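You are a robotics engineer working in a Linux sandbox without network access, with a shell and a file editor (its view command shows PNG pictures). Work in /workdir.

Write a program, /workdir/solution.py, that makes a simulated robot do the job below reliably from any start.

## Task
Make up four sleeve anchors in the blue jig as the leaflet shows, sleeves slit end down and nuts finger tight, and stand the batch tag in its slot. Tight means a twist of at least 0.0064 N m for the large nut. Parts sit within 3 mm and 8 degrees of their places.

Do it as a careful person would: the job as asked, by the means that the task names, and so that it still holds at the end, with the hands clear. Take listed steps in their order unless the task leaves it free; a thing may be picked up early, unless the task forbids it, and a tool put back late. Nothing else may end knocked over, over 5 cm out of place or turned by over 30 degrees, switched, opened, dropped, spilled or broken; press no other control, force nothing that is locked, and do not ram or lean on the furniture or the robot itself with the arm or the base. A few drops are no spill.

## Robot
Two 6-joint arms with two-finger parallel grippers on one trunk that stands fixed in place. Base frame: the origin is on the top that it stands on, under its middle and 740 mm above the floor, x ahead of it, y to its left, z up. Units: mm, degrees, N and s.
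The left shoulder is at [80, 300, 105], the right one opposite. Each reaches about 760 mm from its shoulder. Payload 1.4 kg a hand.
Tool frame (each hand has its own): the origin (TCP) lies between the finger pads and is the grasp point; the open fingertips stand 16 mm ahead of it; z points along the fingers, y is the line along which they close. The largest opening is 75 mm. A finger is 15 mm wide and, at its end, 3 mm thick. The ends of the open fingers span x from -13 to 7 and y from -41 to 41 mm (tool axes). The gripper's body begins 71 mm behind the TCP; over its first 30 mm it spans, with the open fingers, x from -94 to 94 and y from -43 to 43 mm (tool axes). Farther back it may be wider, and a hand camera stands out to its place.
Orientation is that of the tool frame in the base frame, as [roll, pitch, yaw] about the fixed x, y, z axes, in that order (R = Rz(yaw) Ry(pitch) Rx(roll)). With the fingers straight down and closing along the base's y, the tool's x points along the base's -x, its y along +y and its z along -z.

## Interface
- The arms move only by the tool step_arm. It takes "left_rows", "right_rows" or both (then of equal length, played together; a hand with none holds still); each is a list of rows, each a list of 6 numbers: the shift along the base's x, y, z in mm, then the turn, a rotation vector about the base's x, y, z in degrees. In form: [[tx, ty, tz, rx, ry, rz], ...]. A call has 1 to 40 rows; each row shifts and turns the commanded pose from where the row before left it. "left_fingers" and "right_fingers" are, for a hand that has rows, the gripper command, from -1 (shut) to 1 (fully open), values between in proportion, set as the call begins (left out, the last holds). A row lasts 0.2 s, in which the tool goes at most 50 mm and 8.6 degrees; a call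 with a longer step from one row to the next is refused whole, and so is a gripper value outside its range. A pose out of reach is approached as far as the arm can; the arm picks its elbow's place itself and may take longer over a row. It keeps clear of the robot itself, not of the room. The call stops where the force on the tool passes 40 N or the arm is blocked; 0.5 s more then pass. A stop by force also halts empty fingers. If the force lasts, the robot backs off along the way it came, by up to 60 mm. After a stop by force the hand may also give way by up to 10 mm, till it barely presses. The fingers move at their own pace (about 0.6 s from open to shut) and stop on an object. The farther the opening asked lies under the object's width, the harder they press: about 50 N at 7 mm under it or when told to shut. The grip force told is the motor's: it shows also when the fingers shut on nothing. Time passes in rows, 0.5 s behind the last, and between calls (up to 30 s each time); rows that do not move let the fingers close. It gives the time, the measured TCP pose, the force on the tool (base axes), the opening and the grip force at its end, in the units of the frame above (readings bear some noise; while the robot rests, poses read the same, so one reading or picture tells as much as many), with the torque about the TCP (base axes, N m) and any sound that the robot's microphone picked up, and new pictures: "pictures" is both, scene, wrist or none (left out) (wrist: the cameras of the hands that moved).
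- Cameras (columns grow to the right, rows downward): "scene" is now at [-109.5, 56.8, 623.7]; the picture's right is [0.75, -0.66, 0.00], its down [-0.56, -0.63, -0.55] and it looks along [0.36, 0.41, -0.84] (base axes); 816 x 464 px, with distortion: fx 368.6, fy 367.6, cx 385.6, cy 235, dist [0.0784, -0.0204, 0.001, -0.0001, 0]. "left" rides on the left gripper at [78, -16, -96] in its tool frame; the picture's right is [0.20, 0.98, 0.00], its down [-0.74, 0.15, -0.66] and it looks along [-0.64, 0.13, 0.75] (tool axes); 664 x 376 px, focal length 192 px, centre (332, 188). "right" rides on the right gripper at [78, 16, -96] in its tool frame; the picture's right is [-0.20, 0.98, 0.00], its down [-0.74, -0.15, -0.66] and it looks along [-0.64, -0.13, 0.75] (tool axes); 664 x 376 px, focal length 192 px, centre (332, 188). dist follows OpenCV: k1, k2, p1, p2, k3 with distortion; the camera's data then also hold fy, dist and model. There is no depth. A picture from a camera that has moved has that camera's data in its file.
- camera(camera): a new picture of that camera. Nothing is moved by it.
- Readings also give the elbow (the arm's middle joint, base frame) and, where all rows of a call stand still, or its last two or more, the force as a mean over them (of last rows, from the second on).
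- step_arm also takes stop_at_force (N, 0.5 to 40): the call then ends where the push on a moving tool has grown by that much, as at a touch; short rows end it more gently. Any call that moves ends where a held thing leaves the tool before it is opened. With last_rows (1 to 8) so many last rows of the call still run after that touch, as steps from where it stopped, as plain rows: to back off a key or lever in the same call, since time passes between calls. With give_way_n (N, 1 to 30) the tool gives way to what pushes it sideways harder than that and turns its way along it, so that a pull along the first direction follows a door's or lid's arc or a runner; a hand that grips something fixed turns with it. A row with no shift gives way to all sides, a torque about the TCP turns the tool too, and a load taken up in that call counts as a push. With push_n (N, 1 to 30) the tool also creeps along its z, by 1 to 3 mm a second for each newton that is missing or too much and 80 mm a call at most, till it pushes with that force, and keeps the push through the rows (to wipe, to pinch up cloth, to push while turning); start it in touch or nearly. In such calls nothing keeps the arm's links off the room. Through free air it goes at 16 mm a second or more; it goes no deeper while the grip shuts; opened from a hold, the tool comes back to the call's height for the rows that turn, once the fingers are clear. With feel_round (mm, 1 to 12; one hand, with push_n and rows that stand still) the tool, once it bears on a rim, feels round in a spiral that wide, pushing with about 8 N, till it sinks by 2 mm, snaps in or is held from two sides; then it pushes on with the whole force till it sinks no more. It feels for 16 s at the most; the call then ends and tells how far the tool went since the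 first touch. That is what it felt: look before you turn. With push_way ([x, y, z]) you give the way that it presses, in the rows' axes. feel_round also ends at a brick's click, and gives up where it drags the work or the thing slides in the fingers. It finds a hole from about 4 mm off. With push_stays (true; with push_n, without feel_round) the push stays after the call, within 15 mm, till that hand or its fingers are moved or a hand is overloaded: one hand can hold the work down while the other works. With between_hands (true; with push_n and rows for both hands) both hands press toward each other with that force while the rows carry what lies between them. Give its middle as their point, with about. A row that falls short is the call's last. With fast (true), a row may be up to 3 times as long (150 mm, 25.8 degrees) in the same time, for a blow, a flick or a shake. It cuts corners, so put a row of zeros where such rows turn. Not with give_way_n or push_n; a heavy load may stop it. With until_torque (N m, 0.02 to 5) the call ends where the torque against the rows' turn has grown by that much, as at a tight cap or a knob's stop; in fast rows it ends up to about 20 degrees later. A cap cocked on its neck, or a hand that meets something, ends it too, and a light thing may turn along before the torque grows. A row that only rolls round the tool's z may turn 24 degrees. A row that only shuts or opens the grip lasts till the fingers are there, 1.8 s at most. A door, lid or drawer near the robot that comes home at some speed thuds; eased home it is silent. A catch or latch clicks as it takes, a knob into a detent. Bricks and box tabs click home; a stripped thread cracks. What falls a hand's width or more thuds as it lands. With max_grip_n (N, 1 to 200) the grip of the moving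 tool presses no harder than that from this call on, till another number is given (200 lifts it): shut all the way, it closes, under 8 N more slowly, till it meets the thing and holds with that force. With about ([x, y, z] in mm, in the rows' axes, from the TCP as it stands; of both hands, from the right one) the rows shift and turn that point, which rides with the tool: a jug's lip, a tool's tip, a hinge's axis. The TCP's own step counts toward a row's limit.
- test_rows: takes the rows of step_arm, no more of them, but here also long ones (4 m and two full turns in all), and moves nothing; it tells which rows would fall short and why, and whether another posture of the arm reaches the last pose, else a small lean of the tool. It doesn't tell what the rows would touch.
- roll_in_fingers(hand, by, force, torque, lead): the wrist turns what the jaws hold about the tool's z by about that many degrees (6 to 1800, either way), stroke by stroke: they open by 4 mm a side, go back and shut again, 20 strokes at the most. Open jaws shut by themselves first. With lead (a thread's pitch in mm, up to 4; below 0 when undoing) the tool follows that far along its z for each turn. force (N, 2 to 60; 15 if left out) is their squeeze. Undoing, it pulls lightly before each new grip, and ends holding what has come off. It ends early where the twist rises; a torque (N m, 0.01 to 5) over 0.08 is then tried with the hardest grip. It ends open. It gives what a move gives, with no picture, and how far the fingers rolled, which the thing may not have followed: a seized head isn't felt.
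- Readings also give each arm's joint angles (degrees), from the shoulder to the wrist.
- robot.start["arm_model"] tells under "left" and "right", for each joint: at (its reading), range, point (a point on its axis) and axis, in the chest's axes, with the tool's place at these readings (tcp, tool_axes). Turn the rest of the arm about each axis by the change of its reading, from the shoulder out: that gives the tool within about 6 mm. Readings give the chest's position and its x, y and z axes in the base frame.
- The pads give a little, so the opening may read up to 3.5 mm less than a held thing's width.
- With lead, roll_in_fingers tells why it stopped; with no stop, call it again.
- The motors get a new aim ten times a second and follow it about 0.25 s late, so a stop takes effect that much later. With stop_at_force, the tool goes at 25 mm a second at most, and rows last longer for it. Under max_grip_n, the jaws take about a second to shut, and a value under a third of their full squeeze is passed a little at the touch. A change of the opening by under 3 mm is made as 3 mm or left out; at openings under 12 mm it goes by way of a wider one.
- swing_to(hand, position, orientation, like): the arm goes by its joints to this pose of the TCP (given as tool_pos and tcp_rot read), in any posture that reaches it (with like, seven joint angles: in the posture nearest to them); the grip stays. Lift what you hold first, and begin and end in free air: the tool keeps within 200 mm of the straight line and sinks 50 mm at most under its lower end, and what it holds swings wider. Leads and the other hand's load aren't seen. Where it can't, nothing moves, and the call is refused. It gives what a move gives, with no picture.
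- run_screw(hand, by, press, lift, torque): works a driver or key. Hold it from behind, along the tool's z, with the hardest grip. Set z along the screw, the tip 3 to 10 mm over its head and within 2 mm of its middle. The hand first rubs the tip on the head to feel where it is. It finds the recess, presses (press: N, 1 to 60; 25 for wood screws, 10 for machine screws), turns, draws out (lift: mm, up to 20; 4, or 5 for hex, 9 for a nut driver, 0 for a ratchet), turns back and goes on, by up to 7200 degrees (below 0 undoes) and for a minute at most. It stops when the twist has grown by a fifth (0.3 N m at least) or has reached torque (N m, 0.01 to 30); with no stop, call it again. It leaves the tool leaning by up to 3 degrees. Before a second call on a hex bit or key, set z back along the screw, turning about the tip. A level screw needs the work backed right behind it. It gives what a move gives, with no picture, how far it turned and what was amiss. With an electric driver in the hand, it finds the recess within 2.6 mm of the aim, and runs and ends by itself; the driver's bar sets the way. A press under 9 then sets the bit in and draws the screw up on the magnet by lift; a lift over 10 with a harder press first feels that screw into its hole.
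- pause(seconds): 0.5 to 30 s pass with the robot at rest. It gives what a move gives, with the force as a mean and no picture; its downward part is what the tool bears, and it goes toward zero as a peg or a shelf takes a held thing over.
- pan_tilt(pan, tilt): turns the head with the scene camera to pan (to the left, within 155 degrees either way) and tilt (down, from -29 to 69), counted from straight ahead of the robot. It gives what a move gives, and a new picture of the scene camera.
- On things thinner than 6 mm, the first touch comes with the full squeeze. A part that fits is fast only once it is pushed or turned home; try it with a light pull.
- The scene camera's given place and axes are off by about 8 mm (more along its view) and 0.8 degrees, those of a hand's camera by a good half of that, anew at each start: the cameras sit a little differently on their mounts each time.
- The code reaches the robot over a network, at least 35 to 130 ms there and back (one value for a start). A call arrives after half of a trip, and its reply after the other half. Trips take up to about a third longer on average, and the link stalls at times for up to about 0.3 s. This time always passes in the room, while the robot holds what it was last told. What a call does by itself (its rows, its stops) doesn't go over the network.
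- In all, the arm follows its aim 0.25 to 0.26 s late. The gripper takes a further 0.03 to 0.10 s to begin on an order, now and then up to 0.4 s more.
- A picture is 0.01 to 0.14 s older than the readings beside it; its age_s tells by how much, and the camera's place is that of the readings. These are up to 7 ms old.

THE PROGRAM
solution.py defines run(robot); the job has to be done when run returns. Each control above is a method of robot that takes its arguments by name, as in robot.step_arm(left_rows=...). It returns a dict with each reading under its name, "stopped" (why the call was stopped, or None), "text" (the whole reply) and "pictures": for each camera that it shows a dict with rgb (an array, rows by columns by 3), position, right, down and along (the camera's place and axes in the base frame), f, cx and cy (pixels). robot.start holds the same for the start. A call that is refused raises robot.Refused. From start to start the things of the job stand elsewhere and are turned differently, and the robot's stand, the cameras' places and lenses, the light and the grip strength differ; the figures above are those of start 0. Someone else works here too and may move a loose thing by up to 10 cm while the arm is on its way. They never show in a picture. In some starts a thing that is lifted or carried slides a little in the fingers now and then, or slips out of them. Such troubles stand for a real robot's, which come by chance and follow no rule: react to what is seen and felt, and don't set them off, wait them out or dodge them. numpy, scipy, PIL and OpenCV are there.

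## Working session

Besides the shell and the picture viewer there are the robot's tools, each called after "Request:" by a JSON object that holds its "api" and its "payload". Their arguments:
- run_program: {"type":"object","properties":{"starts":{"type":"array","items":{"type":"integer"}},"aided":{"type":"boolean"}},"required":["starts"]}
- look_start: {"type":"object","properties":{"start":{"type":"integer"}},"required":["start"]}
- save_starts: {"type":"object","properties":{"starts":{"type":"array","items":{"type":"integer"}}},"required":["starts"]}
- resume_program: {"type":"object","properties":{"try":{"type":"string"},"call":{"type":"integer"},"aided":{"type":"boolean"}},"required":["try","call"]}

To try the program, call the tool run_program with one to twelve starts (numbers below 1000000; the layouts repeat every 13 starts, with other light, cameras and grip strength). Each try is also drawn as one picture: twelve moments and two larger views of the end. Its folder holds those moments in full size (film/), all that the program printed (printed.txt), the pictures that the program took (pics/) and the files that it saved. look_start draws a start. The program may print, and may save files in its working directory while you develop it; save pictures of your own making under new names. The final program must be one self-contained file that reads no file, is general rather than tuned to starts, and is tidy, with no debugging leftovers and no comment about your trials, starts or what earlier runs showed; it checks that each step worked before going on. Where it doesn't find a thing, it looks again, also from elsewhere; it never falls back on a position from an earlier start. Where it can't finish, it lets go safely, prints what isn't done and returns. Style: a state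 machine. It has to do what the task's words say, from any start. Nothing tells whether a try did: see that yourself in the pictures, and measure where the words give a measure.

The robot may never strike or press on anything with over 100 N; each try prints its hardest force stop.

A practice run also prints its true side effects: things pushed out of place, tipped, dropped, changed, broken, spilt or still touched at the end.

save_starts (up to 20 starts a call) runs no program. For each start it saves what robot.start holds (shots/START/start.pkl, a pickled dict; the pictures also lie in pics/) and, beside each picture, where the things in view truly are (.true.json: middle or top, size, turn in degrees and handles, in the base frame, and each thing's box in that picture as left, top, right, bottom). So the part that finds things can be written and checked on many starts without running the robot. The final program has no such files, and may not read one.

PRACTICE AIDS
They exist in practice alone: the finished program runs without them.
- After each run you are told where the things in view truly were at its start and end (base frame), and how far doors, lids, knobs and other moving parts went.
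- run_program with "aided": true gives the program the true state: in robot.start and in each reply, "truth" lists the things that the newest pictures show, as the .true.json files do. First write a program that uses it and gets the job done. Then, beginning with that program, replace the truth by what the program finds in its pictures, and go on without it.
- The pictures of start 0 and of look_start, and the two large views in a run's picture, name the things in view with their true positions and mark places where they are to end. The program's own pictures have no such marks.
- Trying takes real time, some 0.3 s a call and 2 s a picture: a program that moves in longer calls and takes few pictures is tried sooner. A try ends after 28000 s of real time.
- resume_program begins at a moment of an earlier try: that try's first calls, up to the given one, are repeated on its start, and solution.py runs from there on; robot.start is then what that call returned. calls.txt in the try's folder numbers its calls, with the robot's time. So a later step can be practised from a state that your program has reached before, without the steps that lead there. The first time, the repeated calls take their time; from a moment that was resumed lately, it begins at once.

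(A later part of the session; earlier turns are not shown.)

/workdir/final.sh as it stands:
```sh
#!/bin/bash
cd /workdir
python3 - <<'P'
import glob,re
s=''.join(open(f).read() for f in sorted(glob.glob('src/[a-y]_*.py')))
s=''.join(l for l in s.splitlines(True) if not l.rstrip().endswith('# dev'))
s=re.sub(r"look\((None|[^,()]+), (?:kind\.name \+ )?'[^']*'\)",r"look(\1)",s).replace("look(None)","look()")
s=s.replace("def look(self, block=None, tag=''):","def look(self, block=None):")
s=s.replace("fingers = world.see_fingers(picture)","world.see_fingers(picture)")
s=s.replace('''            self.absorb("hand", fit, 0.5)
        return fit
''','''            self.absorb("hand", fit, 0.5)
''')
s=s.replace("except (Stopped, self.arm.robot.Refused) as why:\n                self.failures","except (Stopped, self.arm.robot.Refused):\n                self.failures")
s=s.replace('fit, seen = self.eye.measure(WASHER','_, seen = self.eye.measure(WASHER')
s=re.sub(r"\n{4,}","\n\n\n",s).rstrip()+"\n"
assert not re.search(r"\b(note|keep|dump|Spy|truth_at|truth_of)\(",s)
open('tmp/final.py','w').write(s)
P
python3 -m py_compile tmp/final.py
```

```bash
cd /workdir && ./final.sh && wc -l tmp/final.py && sed -n 1,420p tmp/final.py
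```

```text
1896 tmp/final.py
"""Makes up four sleeve anchors in the blue jig and stands the batch tag in its slot.

The left arm does the whole job, guided by its hand camera. The outlines of the jig, the rack and the board are
fitted in each picture, and a Kalman filter turns these fits into the blocks' places and the errors of the arm's own
readings. A state machine (Job) then takes each part, measures how it sits in the fingers, fits it and checks it: the
bolts, the sleeves, the washers, the nuts, and last the tag. A part that has gone astray is searched for and taken up
again. Units are mm, degrees and N.
"""

import re
from collections import namedtuple
from contextlib import suppress
from copy import copy
from itertools import product

import cv2
import numpy as np
from numpy.linalg import inv, norm


# ---------------------------------------------------------------- rigid motions

def pose(x=0.0, y=0.0, z=0.0, rx=0.0, ry=0.0, rz=0.0):
    """4 x 4 matrix from a shift (mm) and a rotation vector (degrees)."""
    T = np.eye(4)
    T[:3, :3] = cv2.Rodrigues(np.radians([rx, ry, rz]))[0]
    T[:3, 3] = x, y, z
    return T


def turn_of(R):
    """Rotation vector (degrees) of a rotation by less than half a turn."""
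    v = np.array([R[2, 1] - R[1, 2], R[0, 2] - R[2, 0], R[1, 0] - R[0, 1]]) / 2
    angle = np.arctan2(norm(v), (np.trace(R[:3, :3]) - 1) / 2)
    return np.degrees(v * angle / max(norm(v), 1e-12))


def six(T):
    return np.r_[T[:3, 3], turn_of(T)]


def frame(axes, origin):
    u, _, vt = np.linalg.svd(np.array(axes, float).T)
    T = pose(*origin)
    T[:3, :3] = u @ vt
    return T


def apply(T, points):
    return np.asarray(points, float) @ T[:3, :3].T + T[:3, 3]


def unit(v):
    return v / (norm(v, axis=-1, keepdims=True) + 1e-9)


def heading(v):
    return np.degrees(np.arctan2(v[1], v[0]))


def wrap(angle, period=360):
    return (angle + period / 2) % period - period / 2


def tilt(T):
    """Angle between a pose's z axis and the upright."""
    return np.degrees(np.arccos(np.clip(T[2, 2], -1, 1)))


def facing(T, way):
    """That pose turned about its z axis till its x axis points that way as nearly as it can."""
    side = unit(np.cross(T[:3, 2], way))
    return frame([np.cross(side, T[:3, 2]), side, T[:3, 2]], T[:3, 3])


def hand_pose(point, yaw=0.0, lean=0.0):
    """Fingers down at a point, leaning outward towards the heading yaw."""
    return pose(*point, rz=yaw) @ pose(ry=180 - lean)


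# ---------------------------------------------------------------- shapes

def line(a, b, count):
    a, b = np.asarray(a, float), np.asarray(b, float)
    along = (np.arange(count)[:, None] + 0.5) / count
    return a + (b - a) * along, np.tile((b - a) / norm(b - a), (count, 1))


def circle(x, y, z, radius, count=20):
    a = np.arange(count) * 2 * np.pi / count
    return (np.c_[x + radius * np.cos(a), y + radius * np.sin(a), np.full(count, z)],
            np.c_[-np.sin(a), np.cos(a), np.zeros(count)])


class Marks:
    """Edges that lie on a surface and hide nothing."""

    def __init__(self, *edges):
        self.fixed = list(edges)
        self.corners = np.zeros((0, 3))

    def edges(self, eye):
        return self.fixed

    def hides(self, eye, points):
        return np.zeros(len(points), bool)

    def balls(self):
        return np.zeros((0, 4))


class Finger(Marks):
    """One jaw (side +1 or -1) in the tool frame."""

    def __init__(self, side, width):
        def at(x, y, z):
            return [x, side * (width / 2 + y), z]

        tip, knee, root = at(7, 2.8, 16), at(7, 7.6, -10.9), at(7.4, 18.6, -38)
        edges = [line(tip, knee, 10), line(knee, root, 12), line(at(7, 0.4, 16), at(7, 2.4, 16), 2)]
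        if side > 0 or width > 42:
            edges.append(line(at(-6, 0, 15), at(-41.3, 1.6, -25), 16))
        super().__init__(*edges)
        self.corners = np.array([at(7, 0, 16), tip, knee, root, at(-5, 0, 16), at(-5, 2.8, 16), at(7, 0, -60),
                                 at(8, 27, -60), at(-17, 6, 2), at(-29, 8, -11), at(-41, 13, -25), at(-50, 2, -35),
                                 at(-50, 17, -35), at(-50, 2, -60)])
        self.side, self.width = side, width

    def distance(self, points):
        x, y, z = points.T
        y = self.side * y - self.width / 2
        beyond = np.c_[np.max([x - 8, -50 - x, 0.66 * (z - 16) - 0.75 * (x + 6)], 0),
                       np.maximum(-y, y - np.interp(z, (-60, -38, -11, 16), (27, 19, 8, 3))), np.maximum(z - 16, -66 - z)]
        return norm(np.maximum(beyond, 0), axis=1) + np.minimum(beyond.max(1), 0)


def jaws(width):
    return [Finger(side, width) for side in (1, -1)]


class Box:
    def __init__(self, low, high):
        self.low, self.high = np.array(low, float), np.array(high, float)
        self.corners = np.array([[x, y, z] for x in (low[0], high[0]) for y in (low[1], high[1])
                                 for z in (low[2], high[2])], float)
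        counts = np.maximum(2, (self.high - self.low) // 4).astype(int)
        self.fixed = [line(self.corners[i], self.corners[i + bit], count)
                      for bit, count in zip((4, 2), counts) for i in range(8)
                      if not i & bit and (i & 1 or low[2] == 0)]

    def edges(self, eye):
        return self.fixed

    def hides(self, eye, points):
        ray = points - eye + 1e-9
        a, b = (self.low + 0.2 - eye) / ray, (self.high - 0.2 - eye) / ray
        enter, leave = np.minimum(a, b).max(1), np.maximum(a, b).min(1)
        return (enter < leave) & (enter < 1) & (leave > 0)

    def distance(self, points):
        beyond = np.maximum(self.low - points, points - self.high)
        return norm(np.maximum(beyond, 0), axis=1) + np.minimum(beyond.max(1), 0)

    def balls(self):
        """Its top, as rows of x, y, z and a radius."""
        x, y = np.meshgrid(*(np.linspace(a, b, int((b - a) / 12) + 2) for a, b in zip(self.low[:2], self.high)))
        return np.c_[x.ravel(), y.ravel(), np.full(x.size, self.high[2]), np.zeros(x.size)]


class Screen(Box):
    """A box that hides things but is not looked for."""

    def edges(self, eye):
        return []


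class Rod:
    """An upright cylinder, wider at its foot by flare; only the edges named in show are looked for."""

    def __init__(self, x, y, radius, bottom, top, show="top sides", flare=0.0):
        self.middle, self.radius, self.bottom, self.top = np.array([x, y], float), radius, bottom, top
        self.show, self.flare = show, flare
        self.corners = np.vstack([circle(x, y, z, radius)[0] for z in (bottom, top)])

    def edges(self, eye):
        found = [circle(*self.middle, z, self.radius)
                 for z, name in ((self.top, "top"), (self.bottom, "bottom")) if name in self.show]
        view = eye[:2] - self.middle
        for side in (1, -1) if "sides" in self.show else ():
            a = np.arctan2(view[1], view[0]) + side * np.arccos(min(1, self.radius / norm(view)))
            low, high = self.middle + np.outer([self.radius + self.flare, self.radius], [np.cos(a), np.sin(a)])
            found.append(line([*low, self.bottom], [*high, self.top], int((self.top - self.bottom) / 3) + 1))
        return found

    def hides(self, eye, points):
        ray, start = points - eye + 1e-9, eye[:2] - self.middle
        a, b = (ray[:, :2] ** 2).sum(1), ray[:, :2] @ start
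        root = np.sqrt(np.maximum(b * b - a * (start @ start - (self.radius - 0.2) ** 2), 0))
        low, high = (self.bottom - eye[2]) / ray[:, 2], (self.top - 0.2 - eye[2]) / ray[:, 2]
        enter = np.maximum((-b - root) / a, np.minimum(low, high))
        leave = np.minimum((-b + root) / a, np.maximum(low, high))
        return (enter < leave) & (enter < 1) & (leave > 0)

    def distance(self, points):
        beyond = np.c_[norm(points[:, :2] - self.middle, axis=1) - self.radius,
                       np.maximum(self.bottom - points[:, 2], points[:, 2] - self.top)]
        return norm(np.maximum(beyond, 0), axis=1) + np.minimum(beyond.max(1), 0)

    def balls(self):
        """Its rim and its shaft, as rows of x, y, z and a radius."""
        shaft = [[*self.middle, z, self.radius] for z in np.arange(self.top - self.radius, self.bottom, -10)]
        return np.vstack([np.c_[circle(*self.middle, self.top, self.radius, 6)[0], np.zeros(6)], *shaft])


class Hexagon(Rod):
    """A nut's body, with two flats facing along yaw + 90 degrees."""

    def __init__(self, x, y, flats, bottom, top, yaw):
        super().__init__(x, y, flats / 2, bottom, top)
        a = np.radians(yaw + 60 * np.arange(7))
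        low, high = (np.c_[x + flats / 3 ** 0.5 * np.cos(a), y + flats / 3 ** 0.5 * np.sin(a), np.full(7, z)]
                     for z in (bottom + 0.5, top - 0.5))
        self.corners = np.vstack([low, high])
        self.fixed = [line(a, b, 4) for k in range(6)
                      for a, b in ((low[k], low[k + 1]), (high[k], high[k + 1]), (low[k], high[k]))]

    def edges(self, eye):
        return self.fixed


# ---------------------------------------------------------------- pictures

Fit = namedtuple("Fit", "pose hessian gradient score count")


def worth(fit):
    """Edge points that were found, less those that were missed."""
    return fit.count * (fit.score - 0.35)


class Picture:
    """An undistorted picture, with a map for each colour that is looked for."""

    def __init__(self, shot):
        self.f, self.centre = shot["f"], np.array([shot["cx"], shot["cy"]]) - 0.5
        self.given = frame([shot["right"], shot["down"], shot["along"]], shot["position"])
        self.rgb = shot["rgb"]
        if shot.get("dist") is not None:
            lens = np.array([[self.f, 0, self.centre[0]], [0, self.f, self.centre[1]], [0, 0, 1]])
            self.rgb = cv2.undistort(self.rgb, lens, np.array(shot["dist"], float))
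        self.smooth = cv2.GaussianBlur(self.rgb.astype(np.float32), (0, 0), 0.6)
        red, green, blue = np.log(self.smooth + 6).transpose(2, 0, 1)
        hue = green - (red + blue) / 2
        table = hue > np.percentile(hue, 85)
        self.green = hue - np.median(hue[table])
        self.warm = red - blue - np.median((red - blue)[table])
        self.light = green - np.median(green[table])
        self.maps = {"wood": np.clip((self.warm - 0.2) / 0.3, 0, 1),
                     "blue": np.clip((-self.warm - 0.2) / 0.3, 0, 1),
                     "dark": np.clip((-self.light - 0.3) / 0.4, 0, 1) * np.clip((0.55 - abs(self.warm)) / 0.2, 0, 1)}
        self.clear = np.ones(self.warm.shape, np.float32)

    def project(self, points):
        return self.f * points[..., :2] / np.maximum(points[..., 2:], 1) + self.centre

    def sample(self, image, uv, border=cv2.BORDER_REPLICATE):
        uv = uv.astype(np.float32)
        return cv2.remap(image, uv[..., 0], uv[..., 1], cv2.INTER_LINEAR, borderMode=border)

    def silhouette(self, shapes, T):
        mask = np.zeros(self.warm.shape, np.uint8)
        for shape in shapes:
            corners = apply(T, shape.corners)
            corners = corners[corners[:, 2] > 5]
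            if len(corners) > 2:
                cv2.fillConvexPoly(mask, cv2.convexHull(np.int32(self.project(corners) * 16)), 1, shift=4)
        return mask.astype(np.float32)

    def cover(self, shapes, T, margin):
        """Rule out the pixels that these shapes take up."""
        self.clear = self.clear * (1 - cv2.dilate(self.silhouette(shapes, T), np.ones((2 * margin + 1,) * 2)))

    def only_green(self):
        """This picture with all ruled out that is not next to a strong green."""
        other = copy(self)
        other.clear = cv2.dilate(np.float32(self.green > 0.15), np.ones((5, 5)))
        return other

    def visible(self, shapes, T):
        """Edge points in view: on the model, in the picture, their normals and their shape."""
        eye = inv(T)[:3, 3]
        edges = [(x, d, np.full(len(x), k)) for k, shape in enumerate(shapes) for x, d in shape.edges(eye)]
        X, along, owner = map(np.concatenate, zip(*edges))
        seen = apply(T, X)
        uv = self.project(seen)
        size = np.array(self.warm.shape[::-1])
        keep = (seen[:, 2] > 20) & (uv > 4).all(1) & (uv < size - 5).all(1)
        keep &= self.sample(self.clear, uv[:, None])[:, 0] > 0.9
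        raised = X + np.array([[0, 0, 2.5 * isinstance(shape, Marks)] for shape in shapes])[owner]
        for shape in shapes:
            keep &= ~shape.hides(eye, raised)
        along = self.project(apply(T, X + 0.1 * along)) - uv
        along /= norm(along, axis=1, keepdims=True) + 1e-12
        return X[keep], uv[keep], along[keep, ::-1] * [1, -1], owner[keep]

    def profiles(self, image, uv, normal, reach, step):
        offsets = np.arange(-reach, reach + 0.01, step)
        across = offsets[None, :, None] * normal[:, None]
        along = normal[:, ::-1] * [1, -1]
        return offsets, sum(self.sample(image, (uv + k * along)[:, None] + across) for k in (-1, 0, 1)) / 3

    @staticmethod
    def peak(offsets, strength, spread):
        inner = strength[:, 1:-1]
        tops = (inner >= strength[:, :-2]) & (inner > strength[:, 2:])
        k = np.argmax(np.where(tops, inner * np.exp(-0.5 * (offsets[1:-1] / spread) ** 2), -1), 1) + 1
        a, b, c = (strength[np.arange(len(k)), k + i] for i in (-1, 0, 1))
        shift = np.clip(0.5 * (a - c) / np.minimum(a - 2 * b + c, -1e-9), -1, 1)
        return offsets[k] + shift * (offsets[1] - offsets[0]), b * tops.any(1)

    def match_outline(self, shapes, T, reach, colour):
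        """Coarse: where the thing's colour ends, across its outline."""
        X, uv, normal, _ = self.visible(shapes, T)
        if len(X):
            inner, outer = self.sample(self.silhouette(shapes, T), np.stack([uv - 2 * normal, uv + 2 * normal], 1)).T
            rim = abs(inner - outer) > 0.8
            X, uv, normal = X[rim], uv[rim], (normal * np.sign(inner - outer)[:, None])[rim]
        if not len(X):
            return X, uv, normal, np.zeros(0)
        offsets, values = self.profiles(self.maps[colour], uv, normal, reach + 3, 1.0)
        total = np.cumsum(values, 1)
        shift, strength = self.peak(offsets[3:-3] + 0.5, (2 * total[:, 3:-3] - total[:, :-6] - total[:, 6:]) / 3, reach)
        uv = uv + normal * shift[:, None]
        return X, uv, normal, (strength > 0.4) * self.sample(self.clear, (uv + 2 * normal)[:, None])[:, 0]

    def match_edges(self, shapes, T, reach):
        """Fine: the nearest edge. Where a block meets its shadow only the hue counts."""
        X, uv, normal, owner = self.visible(shapes, T)
        if not len(X):
            return X, uv, normal, np.zeros(0)
        offsets, values = self.profiles(self.smooth, uv, normal, reach + 1, 0.5)
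        strength, weight = norm(values[:, 2:] - values[:, :-2], axis=2), np.ones(len(X))
        height = np.array([shape.high[2] if isinstance(shape, Box) else 0 for shape in shapes])[owner]
        foot = (X[:, 2] == 0) & (height > 0)
        if foot.any():
            hue = self.profiles(self.warm, uv[foot], normal[foot], reach + 1, 0.5)[1]
            strength[foot] = 60 * abs(hue[:, 2:] - hue[:, :-2])
            tops = self.project(apply(T, np.c_[X[foot, :2], height[foot]]))
            weight[foot] = 0.5 * (abs(((tops - uv[foot]) * normal[foot]).sum(1)) > 4)
        shift, strength = self.peak(offsets[1:-1], strength, 0.6 * reach)
        return X, uv + normal * shift[:, None], normal, weight * np.clip((strength - 4) / 12, 0, 1)

    def fit(self, shapes, guess, spread, colour=None, coarse=(), fine=(3, 2.5, 2, 2)):
        """Pose of the shapes in the camera's frame, from a guess and its covariance."""
        T, prior = guess, inv(spread)
        for stage, reach in enumerate((*coarse, *fine)):
            X, hit, normal, weight = (self.match_outline(shapes, T, reach, colour) if stage < len(coarse)
                                      else self.match_edges(shapes, T, reach))
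            scale, step = reach / 3, np.zeros(6)
            for _ in range(4):
                T = T @ pose(*step)
                seen = apply(T, X)
                miss = ((self.project(seen) - hit) * normal).sum(1)
                slope = np.c_[normal, -(normal * seen[:, :2]).sum(1) / seen[:, 2]] * self.f / seen[:, 2:] @ T[:3, :3]
                J = np.c_[slope, np.radians(np.cross(X, slope))]
                trust = weight / (1 + (miss / scale) ** 2) ** 2 / (2 * scale) ** 2
                hessian, gradient = J.T @ (J * trust[:, None]), J.T @ (trust * miss)
                step = -np.linalg.solve(hessian + prior, gradient + prior @ six(inv(guess) @ T))
        score = (weight * np.exp(-0.5 * (miss / 0.6) ** 2)).sum() / max(len(X), 1)
        return Fit(T, hessian, gradient, score, len(X))

    def search(self, camera, block, colour, count=3):
        """Likely places (x, y, yaw) of a block of that colour, from a map of the table."""
        cell, half = 5, 36
        x, y = np.meshgrid(np.arange(-150, 700, cell), np.arange(-350, 950, cell))
        seen = apply(inv(camera), np.dstack([x, y, np.full(x.shape, 0.7 * block.high[2])]))
        uv = self.project(seen)
        known = self.sample(self.clear, uv, cv2.BORDER_CONSTANT) * (seen[..., 2] > 20)
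        match = np.float32((2 * self.sample(self.maps[colour], uv) - 1) * known)
        u, v = np.meshgrid(*[np.arange(-half, half + 1) * cell] * 2)
        scores = []
        for yaw in np.radians(np.arange(0, 180, 6)):
            outside = np.maximum(abs(u * np.cos(yaw) + v * np.sin(yaw)) - block.high[0],
                                 abs(v * np.cos(yaw) - u * np.sin(yaw)) - block.high[1])
            kernel = np.float32((outside < 0) - 0.6 * ((outside > 10) & (outside < 35)))
            scores.append(cv2.filter2D(match, -1, kernel, borderType=cv2.BORDER_CONSTANT) / (outside < 0).sum())
        best, turn, places = np.max(scores, 0), 6 * np.argmax(scores, 0), []
        while len(places) < count and best.max() > 0.6:
            k = np.unravel_index(best.argmax(), best.shape)
            places.append((x[k], y[k], turn[k]))
            best[np.hypot(x - x[k], y - y[k]) < 60] = 0
        return places


# ---------------------------------------------------------------- the arm

JOINTS = [0, 1, 3, 4, 5, 6]
FRICTION = 0.28        # degrees by which a moving joint trails its command
MOST_SAG = 1.5         # degrees; a greater lag in free air means that a stop has changed the command


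class Chain:
    """Kinematics of the left arm as its readings give it."""

    def __init__(self, start):
        model, chest = start["arm_model"]["left"], np.array(start["chest position"])
        self.rest = np.array(model["at"])[JOINTS]
        self.low, self.high = np.array(model["range"])[JOINTS].T
        self.low[5], self.high[5] = self.low[5] + 6, self.high[5] - 6
        self.points = np.array(model["point"])[JOINTS] + chest
        self.axes = np.array(model["axis"])[JOINTS]
        self.axes /= norm(self.axes, axis=1, keepdims=True)
        self.tool = frame(model["tool_axes"], model["tcp"] + chest)
        self.foot = self.points[0, :2]

    def links(self, q):
        T, links = np.eye(4), []
        for point, axis, angle in zip(self.points, self.axes, q - self.rest):
            T = T @ pose(*point, *axis * angle) @ pose(*-point)
            links.append(T)
```

```bash
cd /workdir && sed -n 420,860p tmp/final.py
```

```text
            links.append(T)
        return np.array(links)

    def forward(self, q):
        return self.links(q)[-1] @ self.tool

    def inverse(self, goal, q):
        """Joint angles near q for a pose, or None where there are none."""
        for _ in range(25):
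            links = self.links(q)
            T = links[-1] @ self.tool
            miss = np.r_[goal[:3, 3] - T[:3, 3], turn_of(goal @ inv(T))]
            if norm(miss) < 1e-3:
                return q
            axes = np.einsum("kij,kj->ki", links[:, :3, :3], self.axes)
            points = np.einsum("kij,kj->ki", links[:, :3, :3], self.points) + links[:, :3, 3]
            step = np.linalg.lstsq(np.c_[np.radians(np.cross(axes, T[:3, 3] - points)), axes].T, miss, rcond=None)[0]
            q = q + step * min(1, 25 / abs(step).max())
        return None

    def margin(self, q):
        return -np.inf if q is None else min((q - self.low).min(), (self.high - q).min())


class Arm:
    """Moves the left arm through joint angles, making up for its sag and friction."""

    def __init__(self, robot):
        self.robot, self.chain = robot, Chain(robot.start)
        self.sag, self.drag = np.zeros(6), np.zeros(6)
        self.read(robot.start)
        self.command = self.q

    def read(self, reply):
        roll, pitch, yaw = reply["left_tcp_rot"]
        self.reply, self.width, self.force = reply, reply["left_gripper_width"], np.array(reply["left_ft_force"])
        self.reading = pose(*reply["left_tool_pos"], rz=yaw) @ pose(ry=pitch) @ pose(rx=roll)
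        self.q = self.chain.inverse(self.reading, np.array(reply["left_joint angles"])[JOINTS])

    def rows(self, poses):
        poses = [self.chain.forward(self.command), *poses]
        return [np.r_[b[:3, 3] - a[:3, 3], turn_of(b @ inv(a))].tolist() for a, b in zip(poses, poses[1:])]

    def permits(self, way, poses):
        """Whether the robot would take these poses, coming by way of some others."""
        short = self.robot.test_rows(left_rows=self.rows([*way, *poses])).get("left hand would fall short", "")
        return all(int(row) <= len(way) for row in re.findall(r"\d+", short.split("(")[0]))

    def follow(self, path, free=True, rest=1, **options):
        """Run through a list of joint angles, one a row; free says that nothing is touched."""
        before, last, drag, commands = self.q, self.q, self.drag, []
        for q in path:
            way = FRICTION * np.sign(q - last)
            drag = way + (drag - way) * np.exp(-abs(q - last) / 0.15)
            commands.append(np.clip(q + self.sag + drag, self.chain.low + 0.3, self.chain.high - 0.3))
            last = q
        self.read(self.robot.step_arm(left_rows=self.rows(map(self.chain.forward, commands)) + [[0] * 6] * rest, **options))
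        self.command = commands[-1] if commands else self.command
        if self.reply["stopped"] or "reach" in self.reply["text"]:
            self.command, self.drag = self.q + self.sag, np.zeros(6)
            return False
        lag = self.command - self.q
        if free and norm(self.force) < 6:
            moved = 1 - np.exp(-(np.minimum(abs(self.q - before), 3) / 0.6) ** 2)
            self.sag = self.sag + 0.6 * moved * (lag - drag - self.sag)
            self.sag = np.clip(self.sag, lag - 1.3 * FRICTION, lag + 1.3 * FRICTION)
        self.drag = np.clip(lag - self.sag, -1.3 * FRICTION, 1.3 * FRICTION)
        excess = self.sag - np.clip(self.sag, -MOST_SAG, MOST_SAG)
        self.sag, self.command = self.sag - excess, self.command - excess
        return True

    def between(self, start, goal):
        """Rows of joint angles in which every joint turns evenly."""
        travel = norm(self.chain.forward(goal)[:3, 3] - self.chain.forward(start)[:3, 3])
        count = int(max(abs(goal - start).sum() / 6.5, travel / 25, 1)) + 1
        return list(np.linspace(start, goal, count + 1)[1:])


# ---------------------------------------------------------------- the world

HOLES = (-84, -28, 28, 84)
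PEGS = (-62, -6, 50, 106)
SLOT = np.array([[-13.1, 124, 24.1], [-7.1, 124, 24.1], [-7.1, 177.1, 24.1], [-13.1, 177.1, 24.1]])
BLOCKS = {
    "jig": [Box([-23.5, -114, 0], [23.5, 114, 35.2]), Box([-23.5, -138.1, 0], [23.5, -113, 8.7]),
            Box([-23.5, 113, 0], [23.5, 184.5, 8.7]), Box([-18.5, 120.3, 8.7], [-2.5, 180.9, 24.1]),
            Marks(*(line(SLOT[k - 1], SLOT[k], (14, 2)[k % 2]) for k in range(4))),
            Marks(*(circle(0, y, 33.9, 8.26, 24) for y in HOLES))],
    "rack": [Box([-108, -52, 0], [108, 52, 34]),
             Marks(*(circle(x, y, 34, 9, 16) for x in HOLES for y in (30, -30)))],
    "board": [Box([-132, -56, 0], [132, 56, 14]), Screen([-128, -31, 14], [-112, 31, 28]),
              *(Rod(x, -28, radius, 14, top, "") for x in PEGS for radius, top in ((9, 23), (5, 28)))]}
COLOURS = {"jig": "blue", "rack": "wood", "board": "wood"}


class World:
    """One Kalman filter for the arm's errors, the camera's mount and the three blocks."""

    BASE, BEND, OFFSET, MOUNT, PLAY = slice(0, 3), slice(3, 8), slice(8, 11), slice(11, 17), slice(17, 23)
    PLACES = {"jig": slice(23, 26), "rack": slice(26, 29), "board": slice(29, 32)}
    SPREAD = np.r_[8, 1.5, 1.5, [2.2] * 5, 1, 1, 4, [5] * 3, [0.45] * 3, [0.6] * 3, [0.2] * 3, 5, 5, 1, [40, 40, 12] * 2]

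    def __init__(self, arm):
        self.arm = arm
        self.given_mount = inv(arm.reading) @ Picture(arm.reply["pictures"]["left"]).given
        self.x = np.zeros(32)
        self.P = np.diag(self.SPREAD ** 2)
        self.found, self.seen_from = set(), arm.reading

    def ends(self, x):
        """What lies before and behind the read chain, and the errors of its joints."""
        z, roll, pitch = x[self.BASE]
        foot = self.arm.chain.foot
        return (pose(*foot, z, roll, pitch) @ pose(*-foot), np.r_[0, x[self.BEND]],
                pose(*x[self.OFFSET]) @ pose(*x[self.PLAY]))

    def tool(self, x=None, q=None):
        base, bend, tip = self.ends(self.x if x is None else x)
        return base @ self.arm.chain.forward((self.arm.q if q is None else q) + bend) @ tip

    def joints(self, tool, near):
        """The joint readings at which the tool truly has that pose."""
        base, bend, tip = self.ends(self.x)
        q = self.arm.chain.inverse(inv(base) @ tool @ inv(tip), near + bend)
        return None if q is None else q - bend

    def mount(self, x=None):
        return self.given_mount @ pose(*(self.x if x is None else x)[self.MOUNT])

    def camera(self, x=None):
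        return self.tool(x) @ self.mount(x)

    def place(self, name, x=None):
        px, py, yaw = (self.x if x is None else x)[self.PLACES[name]]
        return pose(px, py, rz=yaw)

    def ground(self, points, reach=0):
        """Height of the table or the block under each point, or within reach of it."""
        height = np.zeros(points.shape[:-1])
        for name in self.found & set(BLOCKS):
            x, y, _ = np.moveaxis(apply(inv(self.place(name)), points), -1, 0)
            for box in (shape for shape in BLOCKS[name] if isinstance(shape, Box)):
                over = np.maximum.reduce([box.low[0] - x, x - box.high[0], box.low[1] - y, y - box.high[1]]) <= reach + 1e-6
                height[over] = np.maximum(height[over], box.high[2])
        return height

    def burying(self, part):
        """What hides the foot of a part that stands in a hole or a slot, in the part's frame."""
        depth = self.ground(part[None, :3, 3])[0] - part[2, 3]
        return [Rod(0, 0, 30, -9, depth, "")] if depth > 3 and tilt(part) < 45 else []

    def view(self, name, x):
        """Pose of a block, or of the hand, in the camera's frame."""
        return inv(self.mount(x)) if name == "hand" else inv(self.camera(x)) @ self.place(name, x)

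    def linear(self, name, x):
        T = self.view(name, x)
        back = inv(T)
        return T, np.array([six(back @ self.view(name, x + 1e-3 * d)) for d in np.eye(len(x))]).T / 1e-3

    def moved(self):
        """Let the filter forget what a move of the arm may have changed."""
        step = six(inv(self.seen_from) @ self.arm.reading)
        keep = 0.9 * np.exp(-(norm(step[:3]) + 3 * norm(step[3:])) / 60)
        scale, noise = np.ones(len(self.x)), np.zeros(len(self.x))
        scale[self.PLAY], noise[self.PLAY] = keep, (1 - keep ** 2) * self.SPREAD[self.PLAY] ** 2
        noise[self.PLACES["rack"]] = noise[self.PLACES["board"]] = 0.3, 0.3, 0.05
        self.x, self.P = self.x * scale, self.P * np.outer(scale, scale) + np.diag(noise)
        self.seen_from = self.arm.reading

    def loosened(self, name, place):
        """State and covariance with a block put down anew at a rough place."""
        x, P, part = self.x.copy(), self.P.copy(), self.PLACES[name]
        x[part], P[part], P[:, part] = place, 0, 0
        P[part, part] = np.diag([30, 30, 12]) ** 2
        return x, P

    def measure(self, picture, name, shapes, x, P, coarse):
        T, J = self.linear(name, x)
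        return picture.fit(shapes, T, J @ P @ J.T + 1e-3 * np.eye(6), COLOURS.get(name, "dark"), coarse)

    def absorb(self, name, fit, trust=1.0):
        prior, start = inv(self.P), self.x
        for _ in range(2):
            T, J = self.linear(name, self.x)
            pull = trust * J.T @ (fit.gradient + fit.hessian @ six(inv(fit.pose) @ T)) + prior @ (self.x - start)
            self.P = inv(prior + trust * J.T @ fit.hessian @ J)
            self.x = self.x - self.P @ pull

    def fingers(self):
        return jaws(self.arm.width)

    def see_fingers(self, picture):
        """Correct the camera's mount from the outline of the empty fingers."""
        fits = [self.measure(picture, "hand", self.fingers(), self.x, self.P, ())]
        if "hand" not in self.found:
            for shift in np.vstack([np.eye(3), -np.eye(3), np.zeros(3)]) * 8:
                x = self.x.copy()
                x[self.MOUNT][:3] += shift
                fits += [self.measure(picture, "hand", self.fingers(), x, self.P, coarse)
                         for coarse in ((20, 14, 9, 6, 4), (10, 6, 4))]
        fit = max(fits, key=lambda f: f.score)
        if fit.score > 0.78:
            self.found.add("hand")
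            self.absorb("hand", fit, 0.5)

    def track(self, picture, name, shapes):
        """Correct the estimate from a block that is about where it was last seen."""
        fit = self.measure(picture, name, shapes, self.x, self.P, ())
        if fit.count < 60:
            return fit
        if fit.score < 0.6:
            fit = max(fit, self.measure(picture, name, shapes, self.x, self.P, (14, 9, 6, 4)), key=lambda f: f.score)
        if fit.score < 0.45 and fit.count > 150:
            doubt = self.P + np.diag(self.SPREAD ** 2) / 2
            free = self.grope(picture, name, shapes, self.x, doubt)
            if worth(free) > max(worth(fit), 0) + 0.16 * fit.count:
                self.P, fit = doubt, free
        if fit.score > 0.42:
            self.absorb(name, fit)
        return fit

    def grope(self, picture, name, shapes, x, P):
        """The best of several fits that begin far off."""
        T, J = self.linear(name, x)
        return max((picture.fit(shapes, T, J @ P @ J.T, COLOURS[name], (24, 16, 10, 6, 4), (*middle, 3, 2.5, 2, 2))
                    for middle in ((), (6, 4), (12, 8, 6, 4))), key=worth)

    def find(self, picture, name, shapes, least):
        """Look for a block anywhere on the table; a place counts if it scores better than least."""
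        options = []
        for px, py, yaw in picture.search(self.camera(), shapes[0], COLOURS[name]):
            for flip in (0, 180):
                if name in self.found and abs(wrap(yaw + flip - self.x[self.PLACES[name]][2])) > 90:
                    continue
                x, P = self.loosened(name, (px, py, yaw + flip))
                fit = self.grope(picture, name, shapes, x, P)
                options.append((fit.score * min(1, fit.count / 200), fit, x, P))
        score, fit, x, P = max(options, key=lambda option: option[0], default=(0, None, None, None))
        if score <= least:
            return None
        self.x, self.P = x, P
        self.absorb(name, fit, 1 if name in self.found else 0.1)
        self.found.add(name)
        return fit


# ---------------------------------------------------------------- the parts

class Kind(namedtuple("Kind", "name holder spots foot grip opening widths leans lift mouth seat bulk outline")):
    """A sort of part. Heights are in mm. foot: in the holder; grip: of the TCP over the part's foot; lift: where
    the foot is clear of the holder; mouth: where it meets the jig or the bolt; seat: where it ends."""

    @property
    def length(self):
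        return self.bulk.corners[:, 2].max()

    @property
    def rod(self):
        return self.length > 70

    def holds(self, astray):
        """Ways to hold it, the handiest first: the TCP's place ahead of and over its foot, and the hand's lean."""
        leans, others = self.leans, []
        if astray and self.rod:
            leans += (12, 0, 42, 53, -15, -30, -45, -60)
            others = [(0, self.length - 16, lean) for lean in (62, 57, 68, 75, 80)]
        elif astray:
            leans = (0, 4, 8, 12, 16, 20)
        if self.name == "tag":
            others = [(*at, lean) for at in ((20, 52), (28, 58)) for lean in (-20, -10, 0)]
        return [(0, self.grip, lean) for lean in leans] + others


BOLT = Kind("bolt", "rack", [(u, 30) for u in HOLES], 8, 68, 30, (8.5, 13), (20, 24, 28, 32), 112, 35, 8,
            Rod(0, 0, 7, 0, 100, ""),
            [Rod(0, 0, 7.5, 0, 1.5, "bottom"), Rod(0, 0, 5.4, 1.5, 18, "sides", 2.2),
             Rod(0, 0, 5.4, 18, 54.5, "sides"), Rod(0, 0, 6, 54.5, 98.5, "sides bottom"),
             Marks(circle(0, 0, 100, 4.2))])
SLEEVE = Kind("sleeve", "rack", [(u, -30) for u in HOLES], 8, 46, 31, (13, 17), (20, 24, 28, 32), 70, 108, 19,
              Rod(0, 0, 8, 0, 76, ""),
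              [Rod(0, 0, 7.9, 0, 76, "top sides bottom"), Marks(circle(0, 0, 76, 6.6))])
WASHER = Kind("washer", "board", [(u, -28) for u in PEGS], 23, 9, 37, (19, 25), (8, 12, 16, 20), 50, 108, 95,
              Rod(0, 0, 12, 0, 2.5, ""),
              [Rod(0, 0, 11.9, 0, 2.4, "top bottom"), Marks(circle(0, 0, 2.4, 6.6))])
NUT = Kind("nut", "board", [(u, 28) for u in PEGS], 14, 17.5, 35, (16.5, 22.5), (0, 4, 8, 12, 16), 45, 108, 97.5,
           Rod(0, 0, 10.8, 0, 10, ""),
           [Hexagon(0, 0, 18.8, 0, 10, 0), Marks(circle(0, 0, 10, 6.3))])
TAG = Kind("tag", "board", [(-120, 0)], 14, 44, 16, (-1, 4), (0, 4, 8, 12), 40, 24, 9,
           Box([-25, -1, 0], [25, 1, 56]),
           [Marks(line([-25, -1, 0], [25, -1, 0], 16), line([-25, 1, 56], [25, 1, 56], 16),
                  line([-25, 1, 0], [-25, 1, 56], 18), line([25, -1, 0], [25, -1, 56], 18))])
STACK = (BOLT, SLEEVE, WASHER, NUT)


def spread_about(height, shift, turn):
    """Covariance of a part's foot when it may shift, and turn about a point at that height."""
    lever = np.eye(6)
    lever[0, 4], lever[1, 3] = -np.radians(height), np.radians(height)
    return lever @ np.diag(np.r_[shift, turn] ** 2) @ lever.T


def best_fit(picture, shapes, guesses, spread):
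    """Try every guess roughly, then refine the likeliest few."""
    rough = sorted(guesses, key=lambda guess: -worth(picture.fit(shapes, guess, spread, fine=(2.5,))))
    return max((picture.fit(shapes, guess, spread) for guess in rough[:4]), key=worth)


class Stock:
    """Where each part is: in its holder, or on one of the jig's places."""

    def __init__(self):
        self.kept = {kind.name: list(kind.spots) for kind in (*STACK, TAG)}
        self.fitted = {kind.name: [] for kind in (*STACK, TAG)}

    def standing(self, block):
        """The parts that stand in a block, each as (kind, x, y, height of its foot)."""
        if block == "jig":
            return [(kind, x, y, kind.seat) for kind in (*STACK, TAG) for x, y in self.fitted[kind.name]]
        return [(kind, x, y, kind.foot) for kind in (*STACK, TAG) if kind.holder == block
                for x, y in self.kept[kind.name]]

    def shapes(self, block):
        """A block with the parts in it. Those in the jig only hide what lies behind them."""
        shapes = list(BLOCKS[block])
        for kind, x, y, z in self.standing(block):
            if kind is TAG:
                shapes.append(Screen([x - 2, y - 26, z], [x + 2, y + 26, z + 56]))
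            elif block == "jig" or kind is NUT:
                shapes.append(Rod(x, y, kind.bulk.radius + 1, z, z + kind.bulk.top, ""))
            else:
                radius, show = {"bolt": (6, "top sides"), "sleeve": (8, "top sides"), "washer": (12, "top")}[kind.name]
                shapes.append(Rod(x, y, radius, max(z, BLOCKS[block][0].high[2]), z + kind.bulk.top - (kind is BOLT), show))
        return shapes


# ---------------------------------------------------------------- the hand

HOUSING = [Box([-55, -45, -130], [30, 45, -66]), Box([30, -44, -130], [96, 12, -76]), Box([-94, -43, -110], [-50, 43, -55])]


class Stopped(Exception):
    """A move did not get to its end."""


class Dropped(Exception):
    """The part has left the fingers."""


def in_jaws(part):
    """The pose in the tool frame that a part takes when the jaws shut on it."""
    axis = unit(part[:3, 2] * [1, 0, 1])
    return frame([np.cross([0, 1, 0], axis), [0, 1, 0], axis], part[:3, 3] * [1, 0, 1])


class Hand:
    """Takes the tool to true poses, clear of the things on the table."""

    def __init__(self, arm, world, stock):
        self.arm, self.world, self.stock, self.foot = arm, world, stock, arm.chain.foot
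        self.kind = None                               # what is held
        self.taken = self.held = np.eye(4)             # its pose in the tool frame, at first and now
        self.doubt = None                              # covariance of the first

    def bearing(self, point):
        return heading(point[:2] - self.foot)

    def polar(self, radius, bearing, z, lean=0, turn=0):
        a = np.radians(bearing)
        return hand_pose([*(self.foot + radius * np.array([np.cos(a), np.sin(a)])), z], bearing + turn, lean)

    def overlook(self, radius, bearing, turn=0):
        """A high pose from which the table is seen at that distance from the arm's foot."""
        return self.polar(radius, bearing, 150 + 0.5 * (radius - 170), 0.18 * (radius - 170), turn)

    def radius(self, point):
        return norm(point[:2] - self.foot)

    def joints(self, T, margin=1.5):
        """Joint angles for a pose, or None where it is out of reach."""
        bearing = self.bearing(T[:3, 3])
        q = self.world.joints(T, np.array([-bearing, 10, 100, 60, 90, wrap(heading(-T[:2, 0]) - bearing)]))
        return q if self.arm.chain.margin(q) > margin else None

    def highest(self, T, wish):
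        """That pose raised by as much of wish as the arm reaches."""
        return next((pose(z=z) @ T for z in np.arange(wish, 0, -6) if self.joints(pose(z=z) @ T, 2.5) is not None), T)

    def aloft(self, T):
        """A pose high over that one, tipped outward as far as the arm needs it."""
        T = self.drawn_in(T, 280)
        around = np.cross(unit(np.r_[T[:2, 3] - self.foot, 0]), [0, 0, 1])
        options = (frame((pose(0, 0, 0, *around * tip) @ T)[:3, :3].T, [*T[:2, 3], 190]) for tip in range(0, 80, 10))
        return next((X for X in options if self.joints(X, 2.5) is not None), T)

    def drawn_in(self, T, radius):
        """That pose, no farther from the arm's foot than radius."""
        out = T[:2, 3] - self.foot
        return pose(*out * min(0, radius / norm(out) - 1)) @ T

    def allows(self, poses, room):
        """Whether the arm can take these poses with that much room between the hand and its own body."""
        joints = [self.joints(T, 3) for T in poses]
        if any(q is None for q in joints):
            return False
        tried = [self.drawn_in(T, self.radius(T[:3, 3]) - room) for T in poses if self.radius(T[:3, 3]) < 250]
        tried += [self.drawn_in(T, self.radius(T[:3, 3]) - room / 3) for T in map(self.arm.chain.forward, joints)]
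        start, end = (self.bearing(T[:3, 3]) for T in (self.arm.reading, poses[0]))
        arc = np.linspace(end, start, int(abs(end - start) / 40) + 1, endpoint=False)[::-1]
        return self.arm.permits([self.polar(280, bearing, 150, 10) for bearing in arc], tried)

    def obstacles(self, but=(0, 0), within=0):
        """What stands on the table as rows of x, y, z and a radius, but for what is near a point."""
        balls = [np.zeros((0, 4))]
        for name in self.world.found & set(BLOCKS):
            own = np.vstack([shape.balls() for shape in self.stock.shapes(name)])
            balls.append(np.c_[apply(self.world.place(name), own[:, :3]), own[:, 3]])
        balls = np.vstack(balls)
        return balls[norm(balls[:, :2] - but[:2], axis=1) >= within]

    @staticmethod
    def gap(solids, T, balls):
        """Least distance of solids in the frame T from the balls."""
        balls = balls[norm(balls[:, :2] - T[:2, 3], axis=1) < 200]
        points = apply(inv(T), balls[:, :3])
        return min((solid.distance(points) - balls[:, 3]).min(initial=99) for solid in solids)

    def headroom(self, solids, T):
        """Least height of solids in the frame T over what lies under them."""
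        corners = apply(T, np.vstack([solid.corners for solid in solids]))
        return (corners[:, 2] - self.world.ground(corners)).min()

    def clearance(self, T, balls):
        """Least distance of the hand and its load from the obstacles and the table."""
        groups = [(HOUSING + self.world.fingers(), T)] + ([([self.kind.bulk], T @ self.held)] if self.kind else [])
        return min(min(self.gap(solids, X, balls), self.headroom(solids, X)) for solids, X in groups)

    def fits_in(self, T, width, balls, margin):
        """Whether the open hand has room at this pose. The jaws may be down on the ground."""
        standing = balls[(balls[:, 3] > 0) | (balls[:, 2] > self.world.ground(balls[:, :3]) + 25)]
        return self.gap(jaws(width), T, standing) > margin and self.gap(jaws(width), T, balls) > 0 \
```

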